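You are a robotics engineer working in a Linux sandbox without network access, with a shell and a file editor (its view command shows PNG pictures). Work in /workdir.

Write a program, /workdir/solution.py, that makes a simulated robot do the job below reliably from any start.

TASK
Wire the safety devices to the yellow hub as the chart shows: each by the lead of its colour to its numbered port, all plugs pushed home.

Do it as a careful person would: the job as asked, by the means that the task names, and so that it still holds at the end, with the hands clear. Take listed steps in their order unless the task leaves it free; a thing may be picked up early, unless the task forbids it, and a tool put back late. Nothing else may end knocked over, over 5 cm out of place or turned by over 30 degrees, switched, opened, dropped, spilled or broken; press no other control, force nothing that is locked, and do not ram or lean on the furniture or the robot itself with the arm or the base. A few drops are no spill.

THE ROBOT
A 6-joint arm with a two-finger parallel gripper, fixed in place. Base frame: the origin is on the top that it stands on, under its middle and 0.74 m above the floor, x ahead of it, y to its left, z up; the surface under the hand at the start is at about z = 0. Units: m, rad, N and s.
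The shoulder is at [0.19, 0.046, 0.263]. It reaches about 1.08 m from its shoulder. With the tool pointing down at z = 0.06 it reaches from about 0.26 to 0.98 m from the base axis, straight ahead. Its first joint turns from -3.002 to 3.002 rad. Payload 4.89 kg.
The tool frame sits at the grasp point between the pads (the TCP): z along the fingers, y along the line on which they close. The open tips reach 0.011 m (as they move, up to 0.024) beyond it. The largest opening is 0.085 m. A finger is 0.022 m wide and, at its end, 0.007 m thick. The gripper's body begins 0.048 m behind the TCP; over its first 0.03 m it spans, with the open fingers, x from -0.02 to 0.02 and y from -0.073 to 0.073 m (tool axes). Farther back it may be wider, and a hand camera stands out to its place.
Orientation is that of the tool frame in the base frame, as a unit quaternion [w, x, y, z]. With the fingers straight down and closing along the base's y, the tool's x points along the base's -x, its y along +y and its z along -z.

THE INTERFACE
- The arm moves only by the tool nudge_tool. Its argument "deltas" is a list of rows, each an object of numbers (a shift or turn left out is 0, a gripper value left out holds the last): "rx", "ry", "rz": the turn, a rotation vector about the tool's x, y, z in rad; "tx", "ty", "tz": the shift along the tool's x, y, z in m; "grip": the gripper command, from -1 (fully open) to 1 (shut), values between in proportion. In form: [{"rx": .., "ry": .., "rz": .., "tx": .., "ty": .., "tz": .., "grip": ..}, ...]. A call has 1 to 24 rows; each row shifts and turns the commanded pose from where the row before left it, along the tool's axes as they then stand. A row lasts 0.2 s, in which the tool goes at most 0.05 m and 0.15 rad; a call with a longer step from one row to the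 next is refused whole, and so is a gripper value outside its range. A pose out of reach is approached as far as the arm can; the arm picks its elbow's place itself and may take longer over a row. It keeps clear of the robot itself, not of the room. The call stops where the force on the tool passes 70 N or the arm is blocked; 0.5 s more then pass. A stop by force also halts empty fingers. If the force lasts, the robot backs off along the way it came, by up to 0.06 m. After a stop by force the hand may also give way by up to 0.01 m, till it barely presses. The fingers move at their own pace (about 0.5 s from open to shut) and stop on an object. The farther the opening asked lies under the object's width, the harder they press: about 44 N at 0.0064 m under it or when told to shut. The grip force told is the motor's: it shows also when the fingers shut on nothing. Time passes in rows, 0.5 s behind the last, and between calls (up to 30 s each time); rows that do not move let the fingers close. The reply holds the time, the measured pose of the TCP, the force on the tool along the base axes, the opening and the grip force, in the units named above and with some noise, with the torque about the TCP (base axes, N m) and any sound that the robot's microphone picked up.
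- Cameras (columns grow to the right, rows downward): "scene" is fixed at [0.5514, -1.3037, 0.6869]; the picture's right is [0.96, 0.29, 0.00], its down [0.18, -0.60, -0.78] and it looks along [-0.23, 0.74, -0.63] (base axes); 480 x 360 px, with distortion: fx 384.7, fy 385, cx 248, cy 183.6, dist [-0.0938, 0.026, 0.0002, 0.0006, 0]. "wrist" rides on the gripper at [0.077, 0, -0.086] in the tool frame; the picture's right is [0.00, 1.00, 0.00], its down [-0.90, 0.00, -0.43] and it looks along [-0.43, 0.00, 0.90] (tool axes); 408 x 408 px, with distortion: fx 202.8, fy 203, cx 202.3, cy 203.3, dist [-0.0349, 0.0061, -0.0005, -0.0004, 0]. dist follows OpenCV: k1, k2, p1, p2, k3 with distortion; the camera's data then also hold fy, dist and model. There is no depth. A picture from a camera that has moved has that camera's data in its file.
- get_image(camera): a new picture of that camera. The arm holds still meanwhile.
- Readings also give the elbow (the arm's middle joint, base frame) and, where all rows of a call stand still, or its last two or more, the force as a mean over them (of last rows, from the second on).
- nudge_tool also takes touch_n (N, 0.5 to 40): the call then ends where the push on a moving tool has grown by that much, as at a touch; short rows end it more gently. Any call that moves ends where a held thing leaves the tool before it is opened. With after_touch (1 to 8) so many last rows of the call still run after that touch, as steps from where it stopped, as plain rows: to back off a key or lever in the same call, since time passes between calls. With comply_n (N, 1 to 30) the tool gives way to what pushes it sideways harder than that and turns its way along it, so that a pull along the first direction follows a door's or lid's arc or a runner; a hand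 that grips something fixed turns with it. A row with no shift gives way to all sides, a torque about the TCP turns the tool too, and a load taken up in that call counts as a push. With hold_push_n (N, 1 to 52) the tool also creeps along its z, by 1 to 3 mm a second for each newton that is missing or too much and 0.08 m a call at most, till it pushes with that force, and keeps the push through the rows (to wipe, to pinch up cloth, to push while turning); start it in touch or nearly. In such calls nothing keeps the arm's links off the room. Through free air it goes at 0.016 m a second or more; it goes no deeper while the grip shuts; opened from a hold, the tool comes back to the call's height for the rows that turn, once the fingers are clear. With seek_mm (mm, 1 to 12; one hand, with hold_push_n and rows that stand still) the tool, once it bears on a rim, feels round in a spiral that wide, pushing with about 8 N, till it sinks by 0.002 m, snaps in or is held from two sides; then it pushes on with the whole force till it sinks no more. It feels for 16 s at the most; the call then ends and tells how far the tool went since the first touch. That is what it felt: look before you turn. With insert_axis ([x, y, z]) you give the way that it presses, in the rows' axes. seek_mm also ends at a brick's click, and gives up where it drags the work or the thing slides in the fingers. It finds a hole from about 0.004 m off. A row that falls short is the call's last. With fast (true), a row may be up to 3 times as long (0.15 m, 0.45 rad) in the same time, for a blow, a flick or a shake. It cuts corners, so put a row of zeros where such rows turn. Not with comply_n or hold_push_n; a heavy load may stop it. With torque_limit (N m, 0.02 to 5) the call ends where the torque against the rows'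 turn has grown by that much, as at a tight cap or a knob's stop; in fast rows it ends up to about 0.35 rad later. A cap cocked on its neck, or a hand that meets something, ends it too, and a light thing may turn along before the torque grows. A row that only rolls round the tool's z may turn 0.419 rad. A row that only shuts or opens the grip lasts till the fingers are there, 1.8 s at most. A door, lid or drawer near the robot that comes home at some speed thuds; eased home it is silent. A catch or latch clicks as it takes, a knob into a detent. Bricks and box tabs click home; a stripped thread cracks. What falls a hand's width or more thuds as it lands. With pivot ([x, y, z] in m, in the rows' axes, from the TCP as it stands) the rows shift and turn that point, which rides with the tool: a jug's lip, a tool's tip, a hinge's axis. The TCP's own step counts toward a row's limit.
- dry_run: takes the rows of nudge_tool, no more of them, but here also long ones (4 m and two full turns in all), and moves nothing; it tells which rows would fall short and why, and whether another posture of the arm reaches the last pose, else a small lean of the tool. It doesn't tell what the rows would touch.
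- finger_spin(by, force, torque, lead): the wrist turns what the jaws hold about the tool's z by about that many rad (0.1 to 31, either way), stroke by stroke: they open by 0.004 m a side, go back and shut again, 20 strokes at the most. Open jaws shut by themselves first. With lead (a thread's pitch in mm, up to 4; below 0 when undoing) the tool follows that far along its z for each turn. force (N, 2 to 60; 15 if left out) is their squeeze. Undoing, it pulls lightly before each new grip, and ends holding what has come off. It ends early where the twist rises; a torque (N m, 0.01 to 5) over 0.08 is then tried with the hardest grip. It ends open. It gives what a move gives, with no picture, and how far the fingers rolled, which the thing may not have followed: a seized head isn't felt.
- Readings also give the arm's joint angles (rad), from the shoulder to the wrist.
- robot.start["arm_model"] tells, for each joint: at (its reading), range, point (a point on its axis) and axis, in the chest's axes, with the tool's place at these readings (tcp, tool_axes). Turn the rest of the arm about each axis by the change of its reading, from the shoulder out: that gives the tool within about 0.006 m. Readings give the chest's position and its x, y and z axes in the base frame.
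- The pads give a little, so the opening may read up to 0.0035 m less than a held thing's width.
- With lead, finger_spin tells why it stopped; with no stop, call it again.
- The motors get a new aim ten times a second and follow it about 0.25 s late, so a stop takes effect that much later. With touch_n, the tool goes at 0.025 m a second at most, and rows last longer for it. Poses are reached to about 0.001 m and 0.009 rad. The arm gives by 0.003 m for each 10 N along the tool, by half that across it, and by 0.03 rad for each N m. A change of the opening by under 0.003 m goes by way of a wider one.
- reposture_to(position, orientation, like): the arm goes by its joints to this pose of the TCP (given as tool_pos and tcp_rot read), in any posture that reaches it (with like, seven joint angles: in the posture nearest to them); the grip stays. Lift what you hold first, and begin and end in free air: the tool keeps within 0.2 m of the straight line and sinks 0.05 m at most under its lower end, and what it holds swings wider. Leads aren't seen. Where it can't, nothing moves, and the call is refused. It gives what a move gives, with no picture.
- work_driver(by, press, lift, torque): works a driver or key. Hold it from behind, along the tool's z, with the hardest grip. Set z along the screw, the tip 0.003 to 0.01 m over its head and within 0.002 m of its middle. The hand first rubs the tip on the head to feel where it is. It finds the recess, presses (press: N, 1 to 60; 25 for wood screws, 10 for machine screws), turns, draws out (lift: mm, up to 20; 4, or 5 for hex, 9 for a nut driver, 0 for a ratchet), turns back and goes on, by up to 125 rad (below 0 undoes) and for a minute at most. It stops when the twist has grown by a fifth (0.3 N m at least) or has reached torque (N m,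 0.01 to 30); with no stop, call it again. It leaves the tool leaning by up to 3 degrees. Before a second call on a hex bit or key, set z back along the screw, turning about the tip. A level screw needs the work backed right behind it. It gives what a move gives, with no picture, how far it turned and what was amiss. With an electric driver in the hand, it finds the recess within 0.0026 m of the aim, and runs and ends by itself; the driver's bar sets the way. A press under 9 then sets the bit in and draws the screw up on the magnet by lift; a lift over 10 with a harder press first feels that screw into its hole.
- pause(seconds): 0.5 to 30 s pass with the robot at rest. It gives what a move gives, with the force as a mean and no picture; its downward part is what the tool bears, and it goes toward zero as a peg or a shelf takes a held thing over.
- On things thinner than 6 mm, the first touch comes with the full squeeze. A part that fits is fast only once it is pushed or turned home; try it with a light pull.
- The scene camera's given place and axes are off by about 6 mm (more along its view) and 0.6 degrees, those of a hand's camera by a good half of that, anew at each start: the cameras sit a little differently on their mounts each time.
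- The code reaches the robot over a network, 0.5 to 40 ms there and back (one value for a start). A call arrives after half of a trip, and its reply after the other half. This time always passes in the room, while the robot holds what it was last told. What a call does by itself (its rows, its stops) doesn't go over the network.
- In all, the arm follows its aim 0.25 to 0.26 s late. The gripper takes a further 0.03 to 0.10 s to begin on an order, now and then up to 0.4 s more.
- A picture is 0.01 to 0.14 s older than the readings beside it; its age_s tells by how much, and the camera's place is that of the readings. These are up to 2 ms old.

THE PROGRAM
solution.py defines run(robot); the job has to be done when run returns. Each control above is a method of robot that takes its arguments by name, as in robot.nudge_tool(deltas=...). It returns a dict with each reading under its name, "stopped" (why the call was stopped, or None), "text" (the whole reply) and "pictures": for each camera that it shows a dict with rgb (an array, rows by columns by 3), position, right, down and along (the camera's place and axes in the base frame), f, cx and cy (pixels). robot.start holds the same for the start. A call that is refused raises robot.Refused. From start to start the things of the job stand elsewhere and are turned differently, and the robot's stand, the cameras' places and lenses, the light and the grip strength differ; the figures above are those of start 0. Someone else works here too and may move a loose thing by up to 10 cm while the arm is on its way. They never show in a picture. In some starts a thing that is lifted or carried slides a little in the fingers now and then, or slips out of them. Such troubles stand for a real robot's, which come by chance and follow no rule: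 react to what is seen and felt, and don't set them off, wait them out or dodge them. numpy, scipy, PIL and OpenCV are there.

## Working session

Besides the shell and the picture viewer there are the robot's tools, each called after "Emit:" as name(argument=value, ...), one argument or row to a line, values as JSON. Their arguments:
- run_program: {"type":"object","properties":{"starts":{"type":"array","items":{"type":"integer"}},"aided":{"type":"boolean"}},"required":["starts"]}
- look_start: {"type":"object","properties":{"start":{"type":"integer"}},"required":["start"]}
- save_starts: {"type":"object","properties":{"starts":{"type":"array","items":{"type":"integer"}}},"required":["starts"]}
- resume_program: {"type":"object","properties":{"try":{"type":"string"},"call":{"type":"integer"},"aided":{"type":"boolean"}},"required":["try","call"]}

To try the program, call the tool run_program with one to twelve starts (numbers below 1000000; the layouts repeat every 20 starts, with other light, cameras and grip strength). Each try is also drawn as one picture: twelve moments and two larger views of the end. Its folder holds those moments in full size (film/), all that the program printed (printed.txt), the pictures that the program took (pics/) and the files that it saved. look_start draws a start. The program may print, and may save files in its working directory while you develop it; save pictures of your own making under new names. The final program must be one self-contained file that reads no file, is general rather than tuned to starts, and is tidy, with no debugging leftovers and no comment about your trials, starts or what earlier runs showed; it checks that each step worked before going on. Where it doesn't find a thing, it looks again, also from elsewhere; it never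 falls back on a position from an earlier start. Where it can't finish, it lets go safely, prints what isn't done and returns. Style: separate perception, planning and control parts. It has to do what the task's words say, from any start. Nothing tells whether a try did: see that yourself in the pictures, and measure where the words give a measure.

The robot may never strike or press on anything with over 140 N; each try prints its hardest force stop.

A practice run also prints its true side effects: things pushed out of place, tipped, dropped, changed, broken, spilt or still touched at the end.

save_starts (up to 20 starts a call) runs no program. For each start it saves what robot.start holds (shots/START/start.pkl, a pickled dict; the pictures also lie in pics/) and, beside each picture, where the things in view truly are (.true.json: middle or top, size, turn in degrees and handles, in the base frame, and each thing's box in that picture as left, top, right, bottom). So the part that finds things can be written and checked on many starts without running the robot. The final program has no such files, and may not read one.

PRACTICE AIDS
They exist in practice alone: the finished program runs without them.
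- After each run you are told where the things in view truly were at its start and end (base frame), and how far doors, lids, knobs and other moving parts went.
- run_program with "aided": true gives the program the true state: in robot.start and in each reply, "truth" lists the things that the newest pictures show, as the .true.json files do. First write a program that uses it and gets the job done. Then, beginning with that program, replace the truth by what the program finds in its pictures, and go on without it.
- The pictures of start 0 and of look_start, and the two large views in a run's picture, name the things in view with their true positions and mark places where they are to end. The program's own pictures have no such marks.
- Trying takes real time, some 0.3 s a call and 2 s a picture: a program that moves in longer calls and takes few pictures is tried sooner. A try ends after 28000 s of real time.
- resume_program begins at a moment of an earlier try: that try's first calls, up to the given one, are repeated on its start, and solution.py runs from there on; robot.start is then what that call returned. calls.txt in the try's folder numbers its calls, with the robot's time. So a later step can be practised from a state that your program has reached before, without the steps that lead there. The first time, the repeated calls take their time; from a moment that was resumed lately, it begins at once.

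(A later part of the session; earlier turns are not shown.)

View /workdir/tmp/show.png

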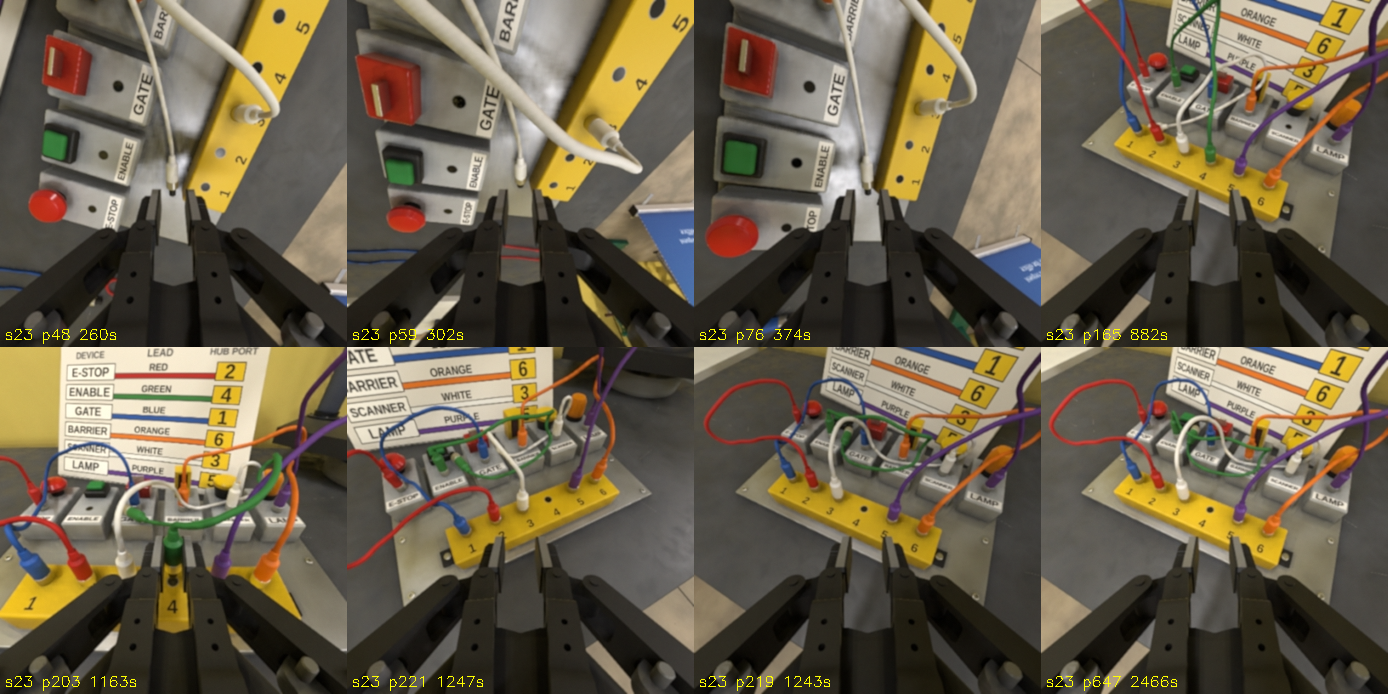

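```bash
cd /workdir && ls && wc -l src/* && cat src/d_control.py
```

```text
dev
pics
runs
shots
solution.py
src
start0
tmp
  175 src/a_geometry.py
  592 src/b_perception.py
  451 src/c_planning.py
  431 src/d_control.py
  321 src/e_job.py
 1970 total

# ======================================================================================
# Control
# ======================================================================================


class Setback(Exception):
    """A step did not work out; the job looks again and goes on."""


class Arm:
    """Moves the tool by absolute poses and keeps the latest readings and the sounds heard."""

    def __init__(self, robot):
        self.robot = robot
        self.sounds = Counter()
        self.mount, self.camera_offsets = np.zeros(6), []
        self.shut = False
        self.note(robot.start)

    def note(self, reply, commanded=None):
        """Takes in a reply. The aim that the next rows start from is only known to the robot, so
        it is estimated from what was commanded and what is measured."""
        w, x, y, z = reply["tcp_rot"]
        self.pose = Pose(np.array(reply["tool_pos"]), Rotation.from_quat([x, y, z, w]).as_matrix())
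        self.opening, self.force, self.reply = reply["opening"], np.array(reply["wrist_force"]), reply
        for line in reply["text"].splitlines():
            if line.startswith("heard"):
                self.sounds.update(re.findall("[a-z]+", line))
        self.aim = self.pose
        if commanded is not None and not reply["stopped"]:
            self.aim = Pose((self.pose.p + commanded.p) / 2,
                            commanded.R @ turn(turn_between(commanded.R, self.pose.R) / 2))
        return reply

    def nudge(self, rows, commanded=None, **options):
        try:
            reply = self.note(self.robot.nudge_tool(deltas=rows, **options), commanded)
        except self.robot.Refused as refusal:
            raise Setback(f"a move was refused: {refusal}")
        if "left the tool" in (reply["stopped"] or ""):
            raise Setback("the plug slipped out of the fingers")
        return reply

    def send(self, poses, opening=None, **options):
        """One call through the poses, which are a row apart."""
        rows, previous = [], self.aim
        for pose in poses:
            step = np.r_[previous.to_local(pose.p), turn_between(previous.R, pose.R)]
            rows.append(dict(zip(("tx", "ty", "tz", "rx", "ry", "rz"), map(float, step))))
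            previous = pose
        if opening is not None:
            self.shut = opening == 0
            rows[0]["grip"] = float(np.clip(1 - 2 * opening / 0.085, -1, 1))
        return self.nudge(rows, previous, **options)

    def move(self, *goals, step=0.04, opening=None, **options):
        """Goes through the goals. Returns False where a touch ended the move."""
        poses, previous = [], self.aim
        for goal in goals:
            poses += poses_between(previous, goal, step, min(0.13, 0.04 + 3 * step))
            previous = goal
        poses.append(previous)
        for chunk in np.array_split(np.arange(len(poses)), -(-len(poses) // 24)):
            if chunk[0]:
                self.aim = poses[chunk[0] - 1]
            reply = self.send([poses[i] for i in chunk], opening, **options)
            opening = None
            if reply["stopped"]:
                if "touch_n" in options:
                    return False
                raise Setback(f"the arm was {reply['stopped']}")
            wanted = poses[chunk[-1]]
            if (np.linalg.norm(self.pose.p - wanted.p) > 0.015
                    or np.linalg.norm(turn_between(self.pose.R, wanted.R)) > 0.08):
                self.aim = self.pose
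                raise Setback("the arm fell short of its goal")
        return True

    def creep(self, goal, step=0.004):
        """A short, slow move that ends at a touch. Returns whether it got through untouched."""
        self.aim = self.pose
        return self.move(goal, step=step, touch_n=4) and np.linalg.norm(self.force) < 3.5

    def feel_way(self, routes, limit=3.5):
        """Takes the first route on which nothing catches. Returns False, from the start, if there is none."""
        for route in routes:
            passed = [self.aim]
            for pose in route:
                if not self.move(pose, step=0.015, touch_n=limit):
                    log("caught", len(passed), self.force, self.reply["torque"])
                    break
                passed.append(pose)
            else:
                return True
            self.move(*passed[::-1], step=0.02)
        return False

    def grip(self, opening):
        self.send([self.aim], opening)

    def press_down(self, force, seek_mm=None):
        """Pushes straight down; with `seek_mm` it first feels for the socket."""
        options = {"seek_mm": seek_mm} if seek_mm else {}
        self.nudge([{"tx": 0.0}] * (3 if seek_mm else 6), hold_push_n=force,
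                   insert_axis=(self.pose.R.T @ -UP).tolist(), **options)

    def press_and_ease(self, force):
        """Pushes down and eases off again, so that the hand won't drop when the fingers open."""
        self.press_down(force)
        lowest = self.pose.p[2]
        self.press_down(2)
        log("ease", round((self.pose.p[2] - lowest) * 1000, 1), self.force)

    def picture(self, camera="wrist"):
        """A new view. The hand camera's place is tied to the tool's reading, which moves go by."""
        view = View(self.robot.get_image(camera=camera)["pictures"][camera])
        if camera == "wrist":
            self.camera_offsets.append(self.pose.to_base(CAMERA_MOUNT) - view.eye.p)
            view.eye = remounted(view.eye.shifted(np.median(self.camera_offsets, 0)), self.mount)
        return view


AJAR, NARROW = 0.024, 0.018
CARRY_HEIGHT = 0.13
SIDE_PITCH, TOP_PITCH = rad(70), rad(10)
# Strokes of the pin that push cables off a socket and over an edge: from and to, forwards and aside.
DEVICE_STROKES = 0.001 * np.array([[[-5, 0, 0], [38, 0, 0]], [[2, -17, 0], [2, 34, 0]]])
PORT_STROKES = 0.001 * np.array([[[15, 0, 0], [-20, 0, 0]], [[0, -12, 0], [0, 12, 0]]])


class Fitter:
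    """The moves of the work: going about, picking up, putting down, plugging in and pulling out."""

    def __init__(self, arm, bench):
        self.arm, self.bench = arm, bench
        self.held = None
        self.taken_at = None
        self.own_pops = 0
        self.unsettled = False

    # ---- Going about

    def shape(self, opening=0.0):
        hand = hand_spheres(max(self.arm.opening, opening))
        return hand if self.held is None else np.vstack([hand, plug_spheres(self.held)])

    def travel(self, goal, *then, opening=None, anchor=None):
        for _ in range(2):
            way = self.bench.planner().way(self.arm.aim, goal, self.shape(opening or 0), anchor)
            if way is not None:
                return self.arm.move(*way, *then, opening=opening, step=0.04 if self.held is None else 0.03)
            self.lift()
        raise Setback("no free way for the arm")

    def views_from(self, poses):
        views = []
        for pose in sorted(poses, key=lambda pose: np.linalg.norm(pose.p - self.arm.pose.p)):
            self.travel(pose)
            views.append(self.arm.picture())
        return views

    def lift(self):
        """Takes the hand up, as near to the carrying height as the arm gets."""
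        planner, hand, start = self.bench.planner(), self.shape(), self.arm.aim.backed(0.03)
        radius = np.hypot(*(start.p - SHOULDER)[:2])
        inward = unit((start.p - SHOULDER) * [1, 1, 0]) * np.sign(0.6 - radius)
        for part, shift in itertools.product((1, 0.6, 0.3), (0, 0.04, 0.08)):
            top = start.shifted(part * max(CARRY_HEIGHT - start.p[2], 0) * UP + shift * inward)
            if planner.clearance(top, hand) > 0.01 and planner.is_free(start, top, hand, 0.01):
                return self.arm.move(start, top, step=0.025)
        return self.arm.move(start, step=0.02)

    def leave_devices(self):
        routes = ways_out(self.bench.planner(), self.shape(), self.arm.aim)
        if not any(self.arm.feel_way(routes, limit) for limit in (3.5, 7, 30)):
            raise Setback("a lead holds the hand back")

    def let_go(self):
        """Opens the fingers and takes the hand away."""
        arm, bench = self.arm, self.bench
        self.held = None
        if arm.shut:
            arm.grip(max(AJAR, arm.opening + 0.008))
        socket = np.argmin(np.linalg.norm(bench.place(slice(None)) - arm.pose.p, axis=1))
        if np.linalg.norm(seated_plug(bench.place(socket)).middle - arm.pose.p) > 0.04:
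            self.lift()
        elif socket in DEVICE_SOCKETS:
            self.leave_devices()
        else:
            arm.move(arm.aim.backed(next((back for back in (0.06, 0.045) if posture_for(arm.aim.backed(back))), 0.03)),
                     step=0.025)

    # ---- Picking up and putting down

    def is_holding(self):
        return 0.0115 < self.arm.opening < 0.0165

    def take(self, lead, plug, grasp):
        """Grips the plug, which the open fingers are over, and lifts it."""
        arm = self.arm
        pose = grasp.pose.shifted((plug.middle - grasp.plug.middle) * [1, 1, 0])
        centred = pose.shifted(pose.to_local(plug.middle)[1] * pose.R[:, 1])
        arm.move(pose.backed(0.014), step=0.02)
        around = (self.sink(pose, grasp.margin) or self.sink_narrowly(centred, grasp)
                  or self.slide_in(centred, plug, grasp.margin) and lies_still(arm.picture(), plug, lead.colour))
        log_grasp(self, grasp, pose)
        if not around:
            raise Setback("the fingers did not get around the plug")
        arm.grip(0)
        on_cable = np.linalg.norm(arm.pose.to_base([0, 0, FINGER_END]) - plug.tip) > 0.05
        if not (self.is_holding() or on_cable and 0.002 < arm.opening < 0.0165):
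            raise Setback(f"the grip failed {arm.opening}")
        self.held, self.taken_at = in_hand(plug, arm.pose), arm.pose
        self.lift()
        if not (self.is_holding() or on_cable):
            raise Setback(f"the plug did not come up with the fingers {arm.opening}")

    def sink(self, pose, margin):
        """Lowers the fingers to the pose. Returns whether they got deep enough for a grip."""
        arm = self.arm
        if arm.creep(pose):
            return True
        log("touched", arm.pose.to_local(pose.p), arm.force)
        if arm.pose.to_local(pose.p)[2] > max(margin - 0.003, 0.001):
            return False
        return arm.move(arm.pose.backed(0.0012), step=0.004)

    def sink_narrowly(self, pose, grasp):
        """Where a finger has landed on something: comes down close beside the plug; if that is no
        better and the thing is as low as a cable, opens on it to roll it away and comes once more."""
        arm = self.arm
        for raking in (False, True):
            if raking and arm.pose.to_local(pose.p)[2] > 0.009:
                break
            log("rake" if raking else "narrow")
            if raking:
                arm.move(arm.pose.backed(-0.001), step=0.004)
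                arm.grip(grasp.opening + 0.01)
            arm.move(pose.backed(0.018), step=0.008)
            arm.grip(NARROW)
            if self.sink(pose, grasp.margin):
                return True
        return False

    def slide_in(self, pose, plug, margin):
        """Comes down beyond the plug's tip and slides along it, which pushes back what lies beside it."""
        arm, planner, hand = self.arm, self.bench.planner(), hand_spheres(NARROW)
        end = pose.shifted(0.002 * UP)
        for ahead in (0.055, 0.08):
            start = end.shifted(ahead * unit(plug.axis * [1, 1, 0]))
            way = poses_between(start, end, 0.01, 1) + [start, start.backed(0.03)]
            if min(planner.clearance(passed, hand) for passed in way) < 0:
                log("no slide")
                continue
            arm.move(Pose(arm.aim.p, pose.R).backed(0.03 - arm.aim.to_local(pose.p)[2]), start.backed(0.03),
                     start.backed(0.016), step=0.015, opening=NARROW + 0.001)
            if self.sink(start, margin):
                arm.move(arm.aim.shifted(end.p - start.p), step=0.005, touch_n=10)
                log("slid", (arm.pose.to_local(end.p) * 1000).round(1), arm.force)
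                return np.linalg.norm(arm.pose.p - end.p) < 0.005 and self.sink(pose, margin)
        return False

    def put_down(self, lead, views=()):
        arm, bench = self.arm, self.bench
        pose = resting_pose(bench.planner(), arm.pose, self.held, self.shape(), bench.anchor(lead), views)
        if pose is None:
            raise Setback("no place to put the plug down")
        self.travel(pose.shifted(0.06 * UP), pose.shifted(0.015 * UP), anchor=bench.anchor(lead))
        arm.creep(pose)
        bench.last_seen[lead] = arm.pose.to_base(self.held.middle)
        log("put down", bench.board.to_local(bench.last_seen[lead]))
        self.let_go()

    def put_back(self, lead):
        """Returns what the fingers have caught in place of a plug to where they took it."""
        self.held = None
        self.travel(self.taken_at.backed(0.05), anchor=self.bench.anchor(lead))
        self.arm.creep(self.taken_at.backed(0.012), step=0.008)
        self.let_go()

    # ---- Plugging in and pulling out

    def plug_in(self, lead, socket):
        """Inserts the held plug, which is over the socket; the open fingers stay around it."""
        arm, bench = self.arm, self.bench
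        self.unsettled, snaps = True, arm.sounds["snap"]
        for attempt, seek in enumerate((4, 6, 9)):
            pose = upright_over(bench.place(socket), self.held, bench.back)
            arm.move(pose.shifted(0.012 * UP), step=0.015)
            if not self.is_holding():
                raise Setback("the plug is no longer between the fingers")
            log_held(self)
            if self.held.axis[2] < 0.75 and has_turned(arm.picture(), arm.pose, self.held, lead.colour):
                raise Setback("the plug has turned between the fingers")
            if attempt:
                self.sweep(socket, pose, -1 if attempt == 2 else 1)
            arm.press_down(20, seek)
            log_push(self, pose, arm.sounds["snap"] > snaps)
            if arm.sounds["snap"] > snaps or pose.p[2] - arm.pose.p[2] > 0.005:
                arm.press_and_ease(28)
                log("firm", round((arm.pose.p[2] - pose.p[2]) * 1000, 1), arm.sounds["snap"] > snaps)
                if arm.sounds["snap"] == snaps:
                    self.press_anew(socket)
            if arm.sounds["snap"] > snaps:
                bench.seated[socket] = lead
                self.held, self.unsettled = None, False
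                return arm.grip(AJAR)
            arm.move(arm.aim.shifted(0.018 * UP), step=0.006)
        raise Setback("the plug did not go in")

    def sweep(self, socket, pose, way):
        """Strokes across the socket with the held plug's pin; `pose` has its tip on the socket."""
        arm = self.arm
        log("sweep")
        strokes = (PORT_STROKES if socket in PORTS else DEVICE_STROKES) * [1, way * np.sign(SOCKETS[socket][1]), 1]
        for stroke in strokes[::way]:
            start, end = (pose.shifted(self.bench.board.R @ shift + 0.002 * UP) for shift in stroke)
            arm.move(start.shifted(0.012 * UP), step=0.012)
            arm.move(start, end, step=0.006, touch_n=12)
            arm.move(arm.aim.shifted(0.012 * UP), step=0.012)
        arm.move(pose.shifted(0.012 * UP), step=0.012)

    def press_anew(self, socket):
        """Takes a fresh grip on a plug that stands partly in the socket and pushes it home."""
        arm, place = self.arm, self.bench.place(socket) + 0.003 * UP
        pitch = np.arccos(-arm.pose.R[2, 2])
        self.held = None
        arm.grip(0.02)
        arm.creep(around_seated(place, self.bench.back, pitch))
        self.grip_seated(place)
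        before = arm.pose
        arm.press_down(20, 1)
        arm.press_and_ease(35)
        log("anew", round((arm.pose.p[2] - before.p[2]) * 1000, 1))

    def come_around(self, socket, height=0.0):
        """Brings the open fingers around a seated plug: at the hub from the front, else from above."""
        place = self.bench.place(socket) + height * UP
        pose = around_seated(place, self.bench.back, SIDE_PITCH if socket in PORTS else TOP_PITCH)
        self.travel(pose.backed(HOVER), opening=AJAR)
        if not (self.arm.move(pose.backed(0.02), step=0.015, touch_n=6) and self.arm.creep(pose, step=0.005)):
            raise Setback("the fingers did not get around the seated plug")

    def grip_seated(self, place):
        self.arm.grip(0)
        if not self.is_holding():
            raise Setback("the seated plug was not gripped")
        self.held = in_hand(seated_plug(place), self.arm.pose)

    def push_home(self, socket, height):
        """Pushes down a plug that stands in the socket."""
        self.come_around(socket, height)
        self.grip_seated(self.bench.place(socket) + height * UP)
        self.held = None
        before = self.arm.pose
        self.arm.press_and_ease(30)
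        log("home", socket, round(height * 1000, 1), round((self.arm.pose.p[2] - before.p[2]) * 1000, 1))
        self.let_go()

    def pull_out(self, socket):
        """Draws the seated plug that the fingers are around."""
        arm = self.arm
        self.unsettled, pops = True, arm.sounds["pop"]
        self.grip_seated(self.bench.place(socket))
        self.taken_at = arm.pose.shifted(0.03 * UP)
        arm.move(self.taken_at, step=0.005)
        if not self.is_holding():
            self.held = None
            raise Setback("the fingers slid off the seated plug")
        self.own_pops += arm.sounds["pop"] > pops
        del self.bench.seated[socket]

    def plug_into_port(self, lead, port):
        """Carries the plug, which is held crosswise, to the port and inserts it."""
        bench = self.bench
        pose = upright_over(bench.place(port), self.held, bench.back)
        entries = [pose.shifted(ahead * bench.board.R[:, 0] + 0.05 * UP) for ahead in (0.05, 0.025, 0)]
        entry = next((entry for entry in entries if posture_for(entry) is not None), entries[-1])
        self.travel(entry, pose.shifted(0.025 * UP), anchor=bench.anchor(lead))
        self.plug_in(lead, port)

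    def carry_to_device(self, lead, insist):
        """Carries the plug, which is held from above, over the lead's device. Returns whether it got there."""
        arm, bench = self.arm, self.bench
        pose = upright_over(bench.place(lead.device), self.held, bench.back)
        start = arm.aim.shifted((pose.p[2] - arm.aim.p[2]) * UP)
        routes = []
        for height, aside in ((0.05, 0), (0.1, 0), (0.07, 0.05), (0.07, -0.05)):
            middle = Pose((start.p + pose.p) / 2 + aside * bench.board.R[:, 1], pose.R)
            routes.append([way.shifted(height * UP) for way in ([start, middle, pose] if aside else [start, pose])])
        return arm.feel_way(routes) or (insist and arm.move(*routes[0], step=0.015))

    def swing_around(self, port, pitch):
        """Swings the open fingers about the plug in the port."""
        pitches = np.linspace(np.arccos(-self.arm.pose.R[2, 2]), pitch, 5)[1:]
        self.arm.move(*[around_seated(self.bench.place(port), self.bench.back, p) for p in pitches], step=0.02)

    def move_to_device(self, lead, port):
        """Takes a grip from above on the plug in the port and moves it to the device. Where a cable holds
        the hand back, it returns the plug and comes anew."""
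        self.unsettled = True
        for attempt in range(3):
            if np.linalg.norm(seated_plug(self.bench.place(port)).middle - self.arm.pose.p) > 0.035:
                self.come_around(port)
            self.swing_around(port, TOP_PITCH)
            self.pull_out(port)
            if self.carry_to_device(lead, insist=attempt == 2):
                break
            log("return to port")
            self.plug_in(lead, port)
            self.swing_around(port, SIDE_PITCH)
            self.let_go()
        self.plug_in(lead, lead.device)
        self.let_go()

    def lay_out_again(self, lead):
        """Lifts the lead by its device plug, so that its other end comes down in front of the hub."""
        log("lay out again")
        arm, bench = self.arm, self.bench
        self.come_around(lead.device)
        self.pull_out(lead.device)
        spot = Pose(bench.board.to_base([0.09, 0.17 * np.sign(SOCKETS[lead.device][1]), 0]), arm.aim.R)
        top = next((spot.shifted(height * UP) for height in (0.44, 0.4, 0.36, 0.3)
                    if posture_for(spot.shifted(height * UP))), spot.shifted(0.25 * UP))
        above = arm.aim.backed(0.11)
        if arm.feel_way([[above, top]], 6):
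            arm.move(spot.shifted(0.2 * UP), above, step=0.015)
            bench.last_seen[lead] = spot.p
        self.plug_in(lead, lead.device)
        self.let_go()
```

```bash
cd /workdir && cat src/e_job.py
```

```text
# ======================================================================================
# The job
# ======================================================================================

ROUNDS = 5
TRIES = 6
WELL_SEEN, BARELY_SEEN = 0.77, 0.68
# Heights above home at which a plug may be, and surely is, not fully in.
SUSPECT, PROUD = 0.0017, 0.0042


class NotFound(Setback):
    """No plug of the lead was found that can be gripped."""


class Job:
    """Looks, decides on the next step, has it done and checks the outcome."""

    def __init__(self, robot):
        self.arm, self.bench = Arm(robot), Bench()
        self.fitter = Fitter(self.arm, self.bench)
        self.failed_grasps, self.failed_places = [], defaultdict(list)
        self.staying, self.postponed = set(), set()
        self.raised = []

    # ---- Getting to know the bench

    def survey(self):
        self.find_the_board()
        self.read_the_chart()
        bench = self.bench
        for spot in bench.board.to_base(SEARCH_SPOTS[:2]):
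            views = self.views_of(spot, 0.4)
            for lead in bench.leads:
                plugs = [] if lead in bench.last_seen else self.loose_plugs(lead, views)
                if plugs and plugs[0].quality > WELL_SEEN:
                    bench.last_seen[lead] = np.mean([plug.middle for plug in plugs], 0)

    def find_the_board(self):
        arm, start = self.arm, self.arm.pose
        for swing, camera in itertools.product((0, 0.4, -0.25, 0.8), ("scene", "wrist")):
            ahead = turn(swing * UP) @ ((start.p - SHOULDER) * [1, 1, 0])
            lookout = Pose(SHOULDER * [1, 1, 0] + ahead + 0.36 * UP, turn(swing * UP) @ start.R)
            try:
                arm.move(arm.aim.shifted(max(0, 0.36 - arm.aim.p[2]) * UP), lookout, opening=AJAR)
                arm.mount, self.bench.board = np.zeros(6), find_board(arm.picture(camera))
                if self.bench.board is not None and self.measure_the_board():
                    return
            except Setback as setback:
                log("SETBACK", setback)
        self.bench.board = None
        raise Setback("the hub was not found")

    def measure_the_board(self):
        """Finds the sockets' exact places. Returns whether the views agree on them."""
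        bench, look = self.bench, self.fitter.views_from
        views = look([looking_at(bench.board.to_base([-0.09, 0, 0.04]), 0.36, bench.back, 0.55)])
        bench.board = snap_to_sockets(views[0], find_board(views[0]) or bench.board)
        for distance, swing, pitch in ((0.25, 0.7, 0.55), (0.25, 0, 1.05), (0.25, -0.7, 0.55), (0.24, 0, 0.05)):
            views += look([looking_at(bench.board.to_base([-0.04, 0, 0.04]), distance, bench.back + swing, pitch)])
        bench.board, self.arm.mount, agreement = calibrate(views, bench.board)
        log("board", bench.board.p, np.degrees(bench.board.yaw), self.arm.mount, agreement)
        return agreement > 0.5

    def read_the_chart(self):
        """Reads the chart, from further places as long as the reading is in doubt."""
        bench, readings = self.bench, Counter()
        for distance, swing, pitch in ((0.38, 0, 0.95), (0.35, 0.3, 0.85), (0.35, -0.3, 0.85), (0.45, 0, 0.7)):
            pose = looking_at(bench.board.to_base([-0.3, 0, 0.11]), distance, bench.back + swing, pitch)
            if bench.planner().clearance(pose, self.fitter.shape()) < 0.01:
                continue
            view, = self.fitter.views_from([pose])
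            chart = find_chart(view, bench.board)
            if chart is not None:
                leads, margin = read_chart(view, chart)
                log("chart", bench.board.to_local(chart.p), margin, [tuple(lead) for lead in leads])
                bench.chart = chart
                readings[tuple(leads)] += margin
                if readings[tuple(leads)] > 0.08:
                    break
        if not readings:
            raise Setback("the chart was not found")
        bench.leads = readings.most_common(1)[0][0]

    # ---- Finding a plug

    def views_of(self, target, distance):
        try:
            return self.fitter.views_from(pair_of_views(self.bench.planner(), self.fitter.shape(), target, distance))
        except Setback:
            return []

    def loose_plugs(self, lead, views):
        """The lead's plugs in these views that are in no socket; they count less where a pick has failed."""
        bench = self.bench
        seats = [seated_plug(bench.place(socket)).middle for socket in bench.seated]
        plugs = [plug._replace(quality=plug.quality - 0.05 * sum(
                     np.linalg.norm(place - plug.middle) < 0.015 for place in self.failed_places[lead]))
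                 for plug in find_plugs(views, bench.board, bench.chart, lead.colour)
                 if all(np.linalg.norm(seat - plug.middle) > 0.014 for seat in seats)]
        plugs = sorted(plugs, key=lambda plug: -plug.quality)[:2 - len(bench.sockets_of(lead))]
        plugs = [plug for plug in plugs if plug.quality > max(BARELY_SEEN, plugs[0].quality - 0.12)]
        log_plugs(self, lead, views, plugs)
        return plugs

    def locate(self, lead):
        """Looks where the lead should be, then elsewhere. Returns a grasp of a loose plug and the views."""
        bench, options = self.bench, []
        for target, distance in bench.places_to_search(lead):
            views = self.views_of(target, distance)
            plugs = self.loose_plugs(lead, views)
            grasp, _ = choose_grasp(bench.planner(), plugs, views, self.failed_grasps)
            if grasp is not None:
                options.append((grasp, views, np.mean([plug.middle for plug in plugs], 0)))
            sure = [plug for plug in plugs if plug.quality > WELL_SEEN]
            if sure and (grasp is not None or len(sure) + len(bench.sockets_of(lead)) == 2):
                break
        if not options:
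            raise NotFound("no loose plug was seen that can be gripped")
        grasp, views, bench.last_seen[lead] = max(options, key=lambda option: option[0].plug.quality)
        return grasp, views

    def look_closely(self, lead, plug, views):
        """The plug as these views show it, and how well the last of them agrees."""
        sights = [PlugSight(view, lead.colour) for view in views]
        plug = refine_plug(sights, self.bench.board, plug.numbers)
        return plug, sights[-1].score(plug.numbers[None])[0]

    def pick_up(self, lead):
        """Finds a loose plug of the lead and lifts it. Returns it as it lay, if the grip serves for a
        port; otherwise it is laid down in a better place."""
        fitter = self.fitter
        if self.bench.sockets_of(lead) and len(self.failed_places[lead]) >= 4:
            raise NotFound("the loose plug could not be picked up")
        grasp, wide = self.locate(lead)
        self.failed_places[lead].append(grasp.plug.middle)
        close = fitter.views_from(close_views(self.bench.planner(), fitter.shape(), grasp.pose))
        plug, _ = self.look_closely(lead, grasp.plug, close)
        log_plugs(self, lead, close, [plug])
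        if plug.quality < 0.62:
            raise Setback("the plug is not where it seemed to be")
        grasp, for_port = choose_grasp(self.bench.planner(), [plug], wide + close, self.failed_grasps)
        if grasp is None:
            raise NotFound("the plug lies where it can't be gripped")
        self.failed_grasps.append(grasp.pose)
        fitter.travel(grasp.pose.backed(HOVER), opening=grasp.opening)
        plug, agreement = self.look_closely(lead, plug, close + [self.arm.picture()])
        log_plugs(self, lead, [0, 0, 0], [plug], agreement)
        if agreement < 0.55 or np.linalg.norm(plug.middle - grasp.plug.middle) > 0.005:
            raise Setback("the plug is no longer where it was seen")
        fitter.take(lead, plug, grasp)
        self.failed_grasps.pop()
        self.failed_places[lead].clear()
        if for_port:
            return plug
        fitter.put_down(lead, wide + close)
        return None

    # ---- Checking

    def check_seats(self):
        """Looks which plugs are in their sockets. Returns how far each stands above home."""
        bench, heights = self.bench, {}
        target = bench.board.to_base([-0.05, 0, 0.06])
        views = self.fitter.views_from([looking_at(target, 0.25, bench.back + swing, pitch)
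                                        for swing, pitch in ((-0.45, 0.95), (0, 1.1), (0.45, 0.95))])
        for socket, lead in {**dict(bench.goals()), **bench.seated}.items():
            quality, height = fit_seated(views, bench.place(socket), lead.colour)
            known = socket in bench.seated
            if known or quality > 0.5:
                log("seat", lead.colour, socket, known, round(quality, 2), round(height * 1000, 1))
            if known and quality > 0.5:
                heights[socket] = height
            elif known:
                del bench.seated[socket]
                bench.last_seen[lead] = bench.place(socket)
            elif quality > 0.65 and len(bench.sockets_of(lead)) < 2:
                bench.seated[socket] = lead
                heights[socket] = max(height, PROUD)
        self.fitter.own_pops, self.fitter.unsettled = self.arm.sounds["pop"], False
        return heights

    def settle(self, least):
        """Pushes home the plugs that seem to stand at least this much too high, and looks again."""
        pushed = set()
        for _ in range(4):
            heights = self.check_seats()
            self.raised = [socket for socket in sorted(heights, reverse=True)
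                           if heights[socket] >= (PROUD if socket in pushed else least)]
            if not self.raised:
                break
            pushed.update(socket for socket in self.raised if self.attempt(self.fitter.push_home, socket, heights[socket]))

    # ---- The steps

    def port_for(self, lead, plug):
        """The port for the held plug. A lead that lies across from its device is first put into its own
        port for good, since its loose end would otherwise be dragged in between hub and devices."""
        bench = self.bench
        if lead.device in bench.seated:
            return lead.port
        if lead.port not in bench.seated and bench.lies_across(lead, plug) and len(bench.spare_ports(lead)) > 1:
            self.staying.add(lead)
            return lead.port
        return bench.spare_ports(lead)[0]

    def advance(self, lead):
        """Does the next step of a lead."""
        bench, fitter = self.bench, self.fitter
        log("==", lead.colour, bench.sockets_of(lead))
        if lead.device not in bench.seated:
            ports = sorted(bench.sockets_of(lead), key=lambda port: port == lead.port)
            if ports and not (ports == [lead.port] and lead in self.staying and bench.spare_ports(lead)):
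                return self.serve_device(lead, ports[0])
        if not bench.spare_ports(lead):
            raise Setback("no port is free")
        try:
            plug = self.pick_up(lead)
        except NotFound as setback:
            log("NOTFOUND", setback)
            return self.bring_out(lead)
        if plug is None:
            return None
        port = self.port_for(lead, plug)
        fitter.plug_into_port(lead, port)
        if lead.device in bench.seated or (port == lead.port and lead in self.staying):
            return fitter.let_go()
        return self.serve_device(lead, port)

    def serve_device(self, lead, port):
        """Moves the plug from the port to the device, and sees to it that the loose end can be had."""
        self.fitter.move_to_device(lead, port)
        if len(self.bench.sockets_of(lead)) == 1:
            try:
                self.locate(lead)
            except NotFound as setback:
                log("NOTFOUND", setback)
                self.bring_out(lead)

    def bring_out(self, lead):
        """Shifts a lead whose loose end can't be had by means of its other end."""
        self.failed_places[lead].clear()
        self.settle(PROUD)
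        sockets = self.bench.sockets_of(lead)
        if sockets == [lead.device]:
            self.fitter.lay_out_again(lead)
        elif sockets == [lead.port]:
            self.staying.discard(lead)
        elif not sockets:
            self.postponed.add(lead)

    def free_the_hand(self, lead):
        """Puts down what the hand holds after a setback, and takes the hand away."""
        arm, fitter = self.arm, self.fitter
        try:
            if fitter.held is not None and fitter.is_holding():
                arm.move(arm.aim.shifted(0.02 * UP), step=0.01)
                fitter.lift()
                return fitter.put_down(lead)
            if fitter.held is not None:
                self.bench.last_seen[lead] = arm.pose.p * [1, 1, 0]
                if arm.opening > 0.002:
                    return fitter.put_back(lead)
        except Setback as setback:
            log("SETBACK2", setback)
        try:
            fitter.let_go()
        except Setback as setback:
            log("SETBACK3", setback)

    def attempt(self, step, *arguments, lead=None):
        """Does a step. Returns whether it worked; if not, the hand is free again."""
        try:
            step(*arguments)
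            return True
        except Setback as setback:
            log("SETBACK", setback)
            self.free_the_hand(lead)
            return False

    def fill(self, socket, lead):
        """Gets the lead into the socket, moving on any other that is in it, or gives up for this round."""
        for _ in range(TRIES):
            if self.bench.seated.get(socket) == lead or lead in self.postponed:
                break
            mover = self.bench.seated.get(socket, lead)
            self.attempt(self.advance, mover, lead=mover)
            if self.fitter.unsettled or self.arm.sounds["pop"] > self.fitter.own_pops:
                self.attempt(self.settle, PROUD)

    def wire(self):
        for _ in range(ROUNDS):
            self.postponed.clear()
            self.failed_places.clear()
            for socket, lead in self.bench.goals():
                self.fill(socket, lead)
            if self.attempt(self.settle, SUSPECT) and not self.bench.open_goals():
                break

    def finish(self):
        """Takes the hand clear and tells what is not done."""
        bench = self.bench
        if bench.board is not None:
            self.attempt(self.fitter.travel, Pose(bench.board.to_base([0.13, 0, 0.3]), tool_axes(bench.back, 0.5)))
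        for socket, lead in bench.goals():
            name = f"port {socket + 1}" if socket in PORTS else DEVICES[DEVICE_SOCKETS.index(socket)]
            if bench.seated.get(socket) != lead:
                print(f"Not done: the {lead.colour} lead is not plugged into {name}.")
            elif socket in self.raised:
                print(f"Not done: the {lead.colour} plug in {name} may not be fully home.")


def run(robot):
    job = Job(robot)
    try:
        job.survey()
        job.wire()
    except Setback as setback:
        print(f"Not done: {setback}.")
    job.finish()
```

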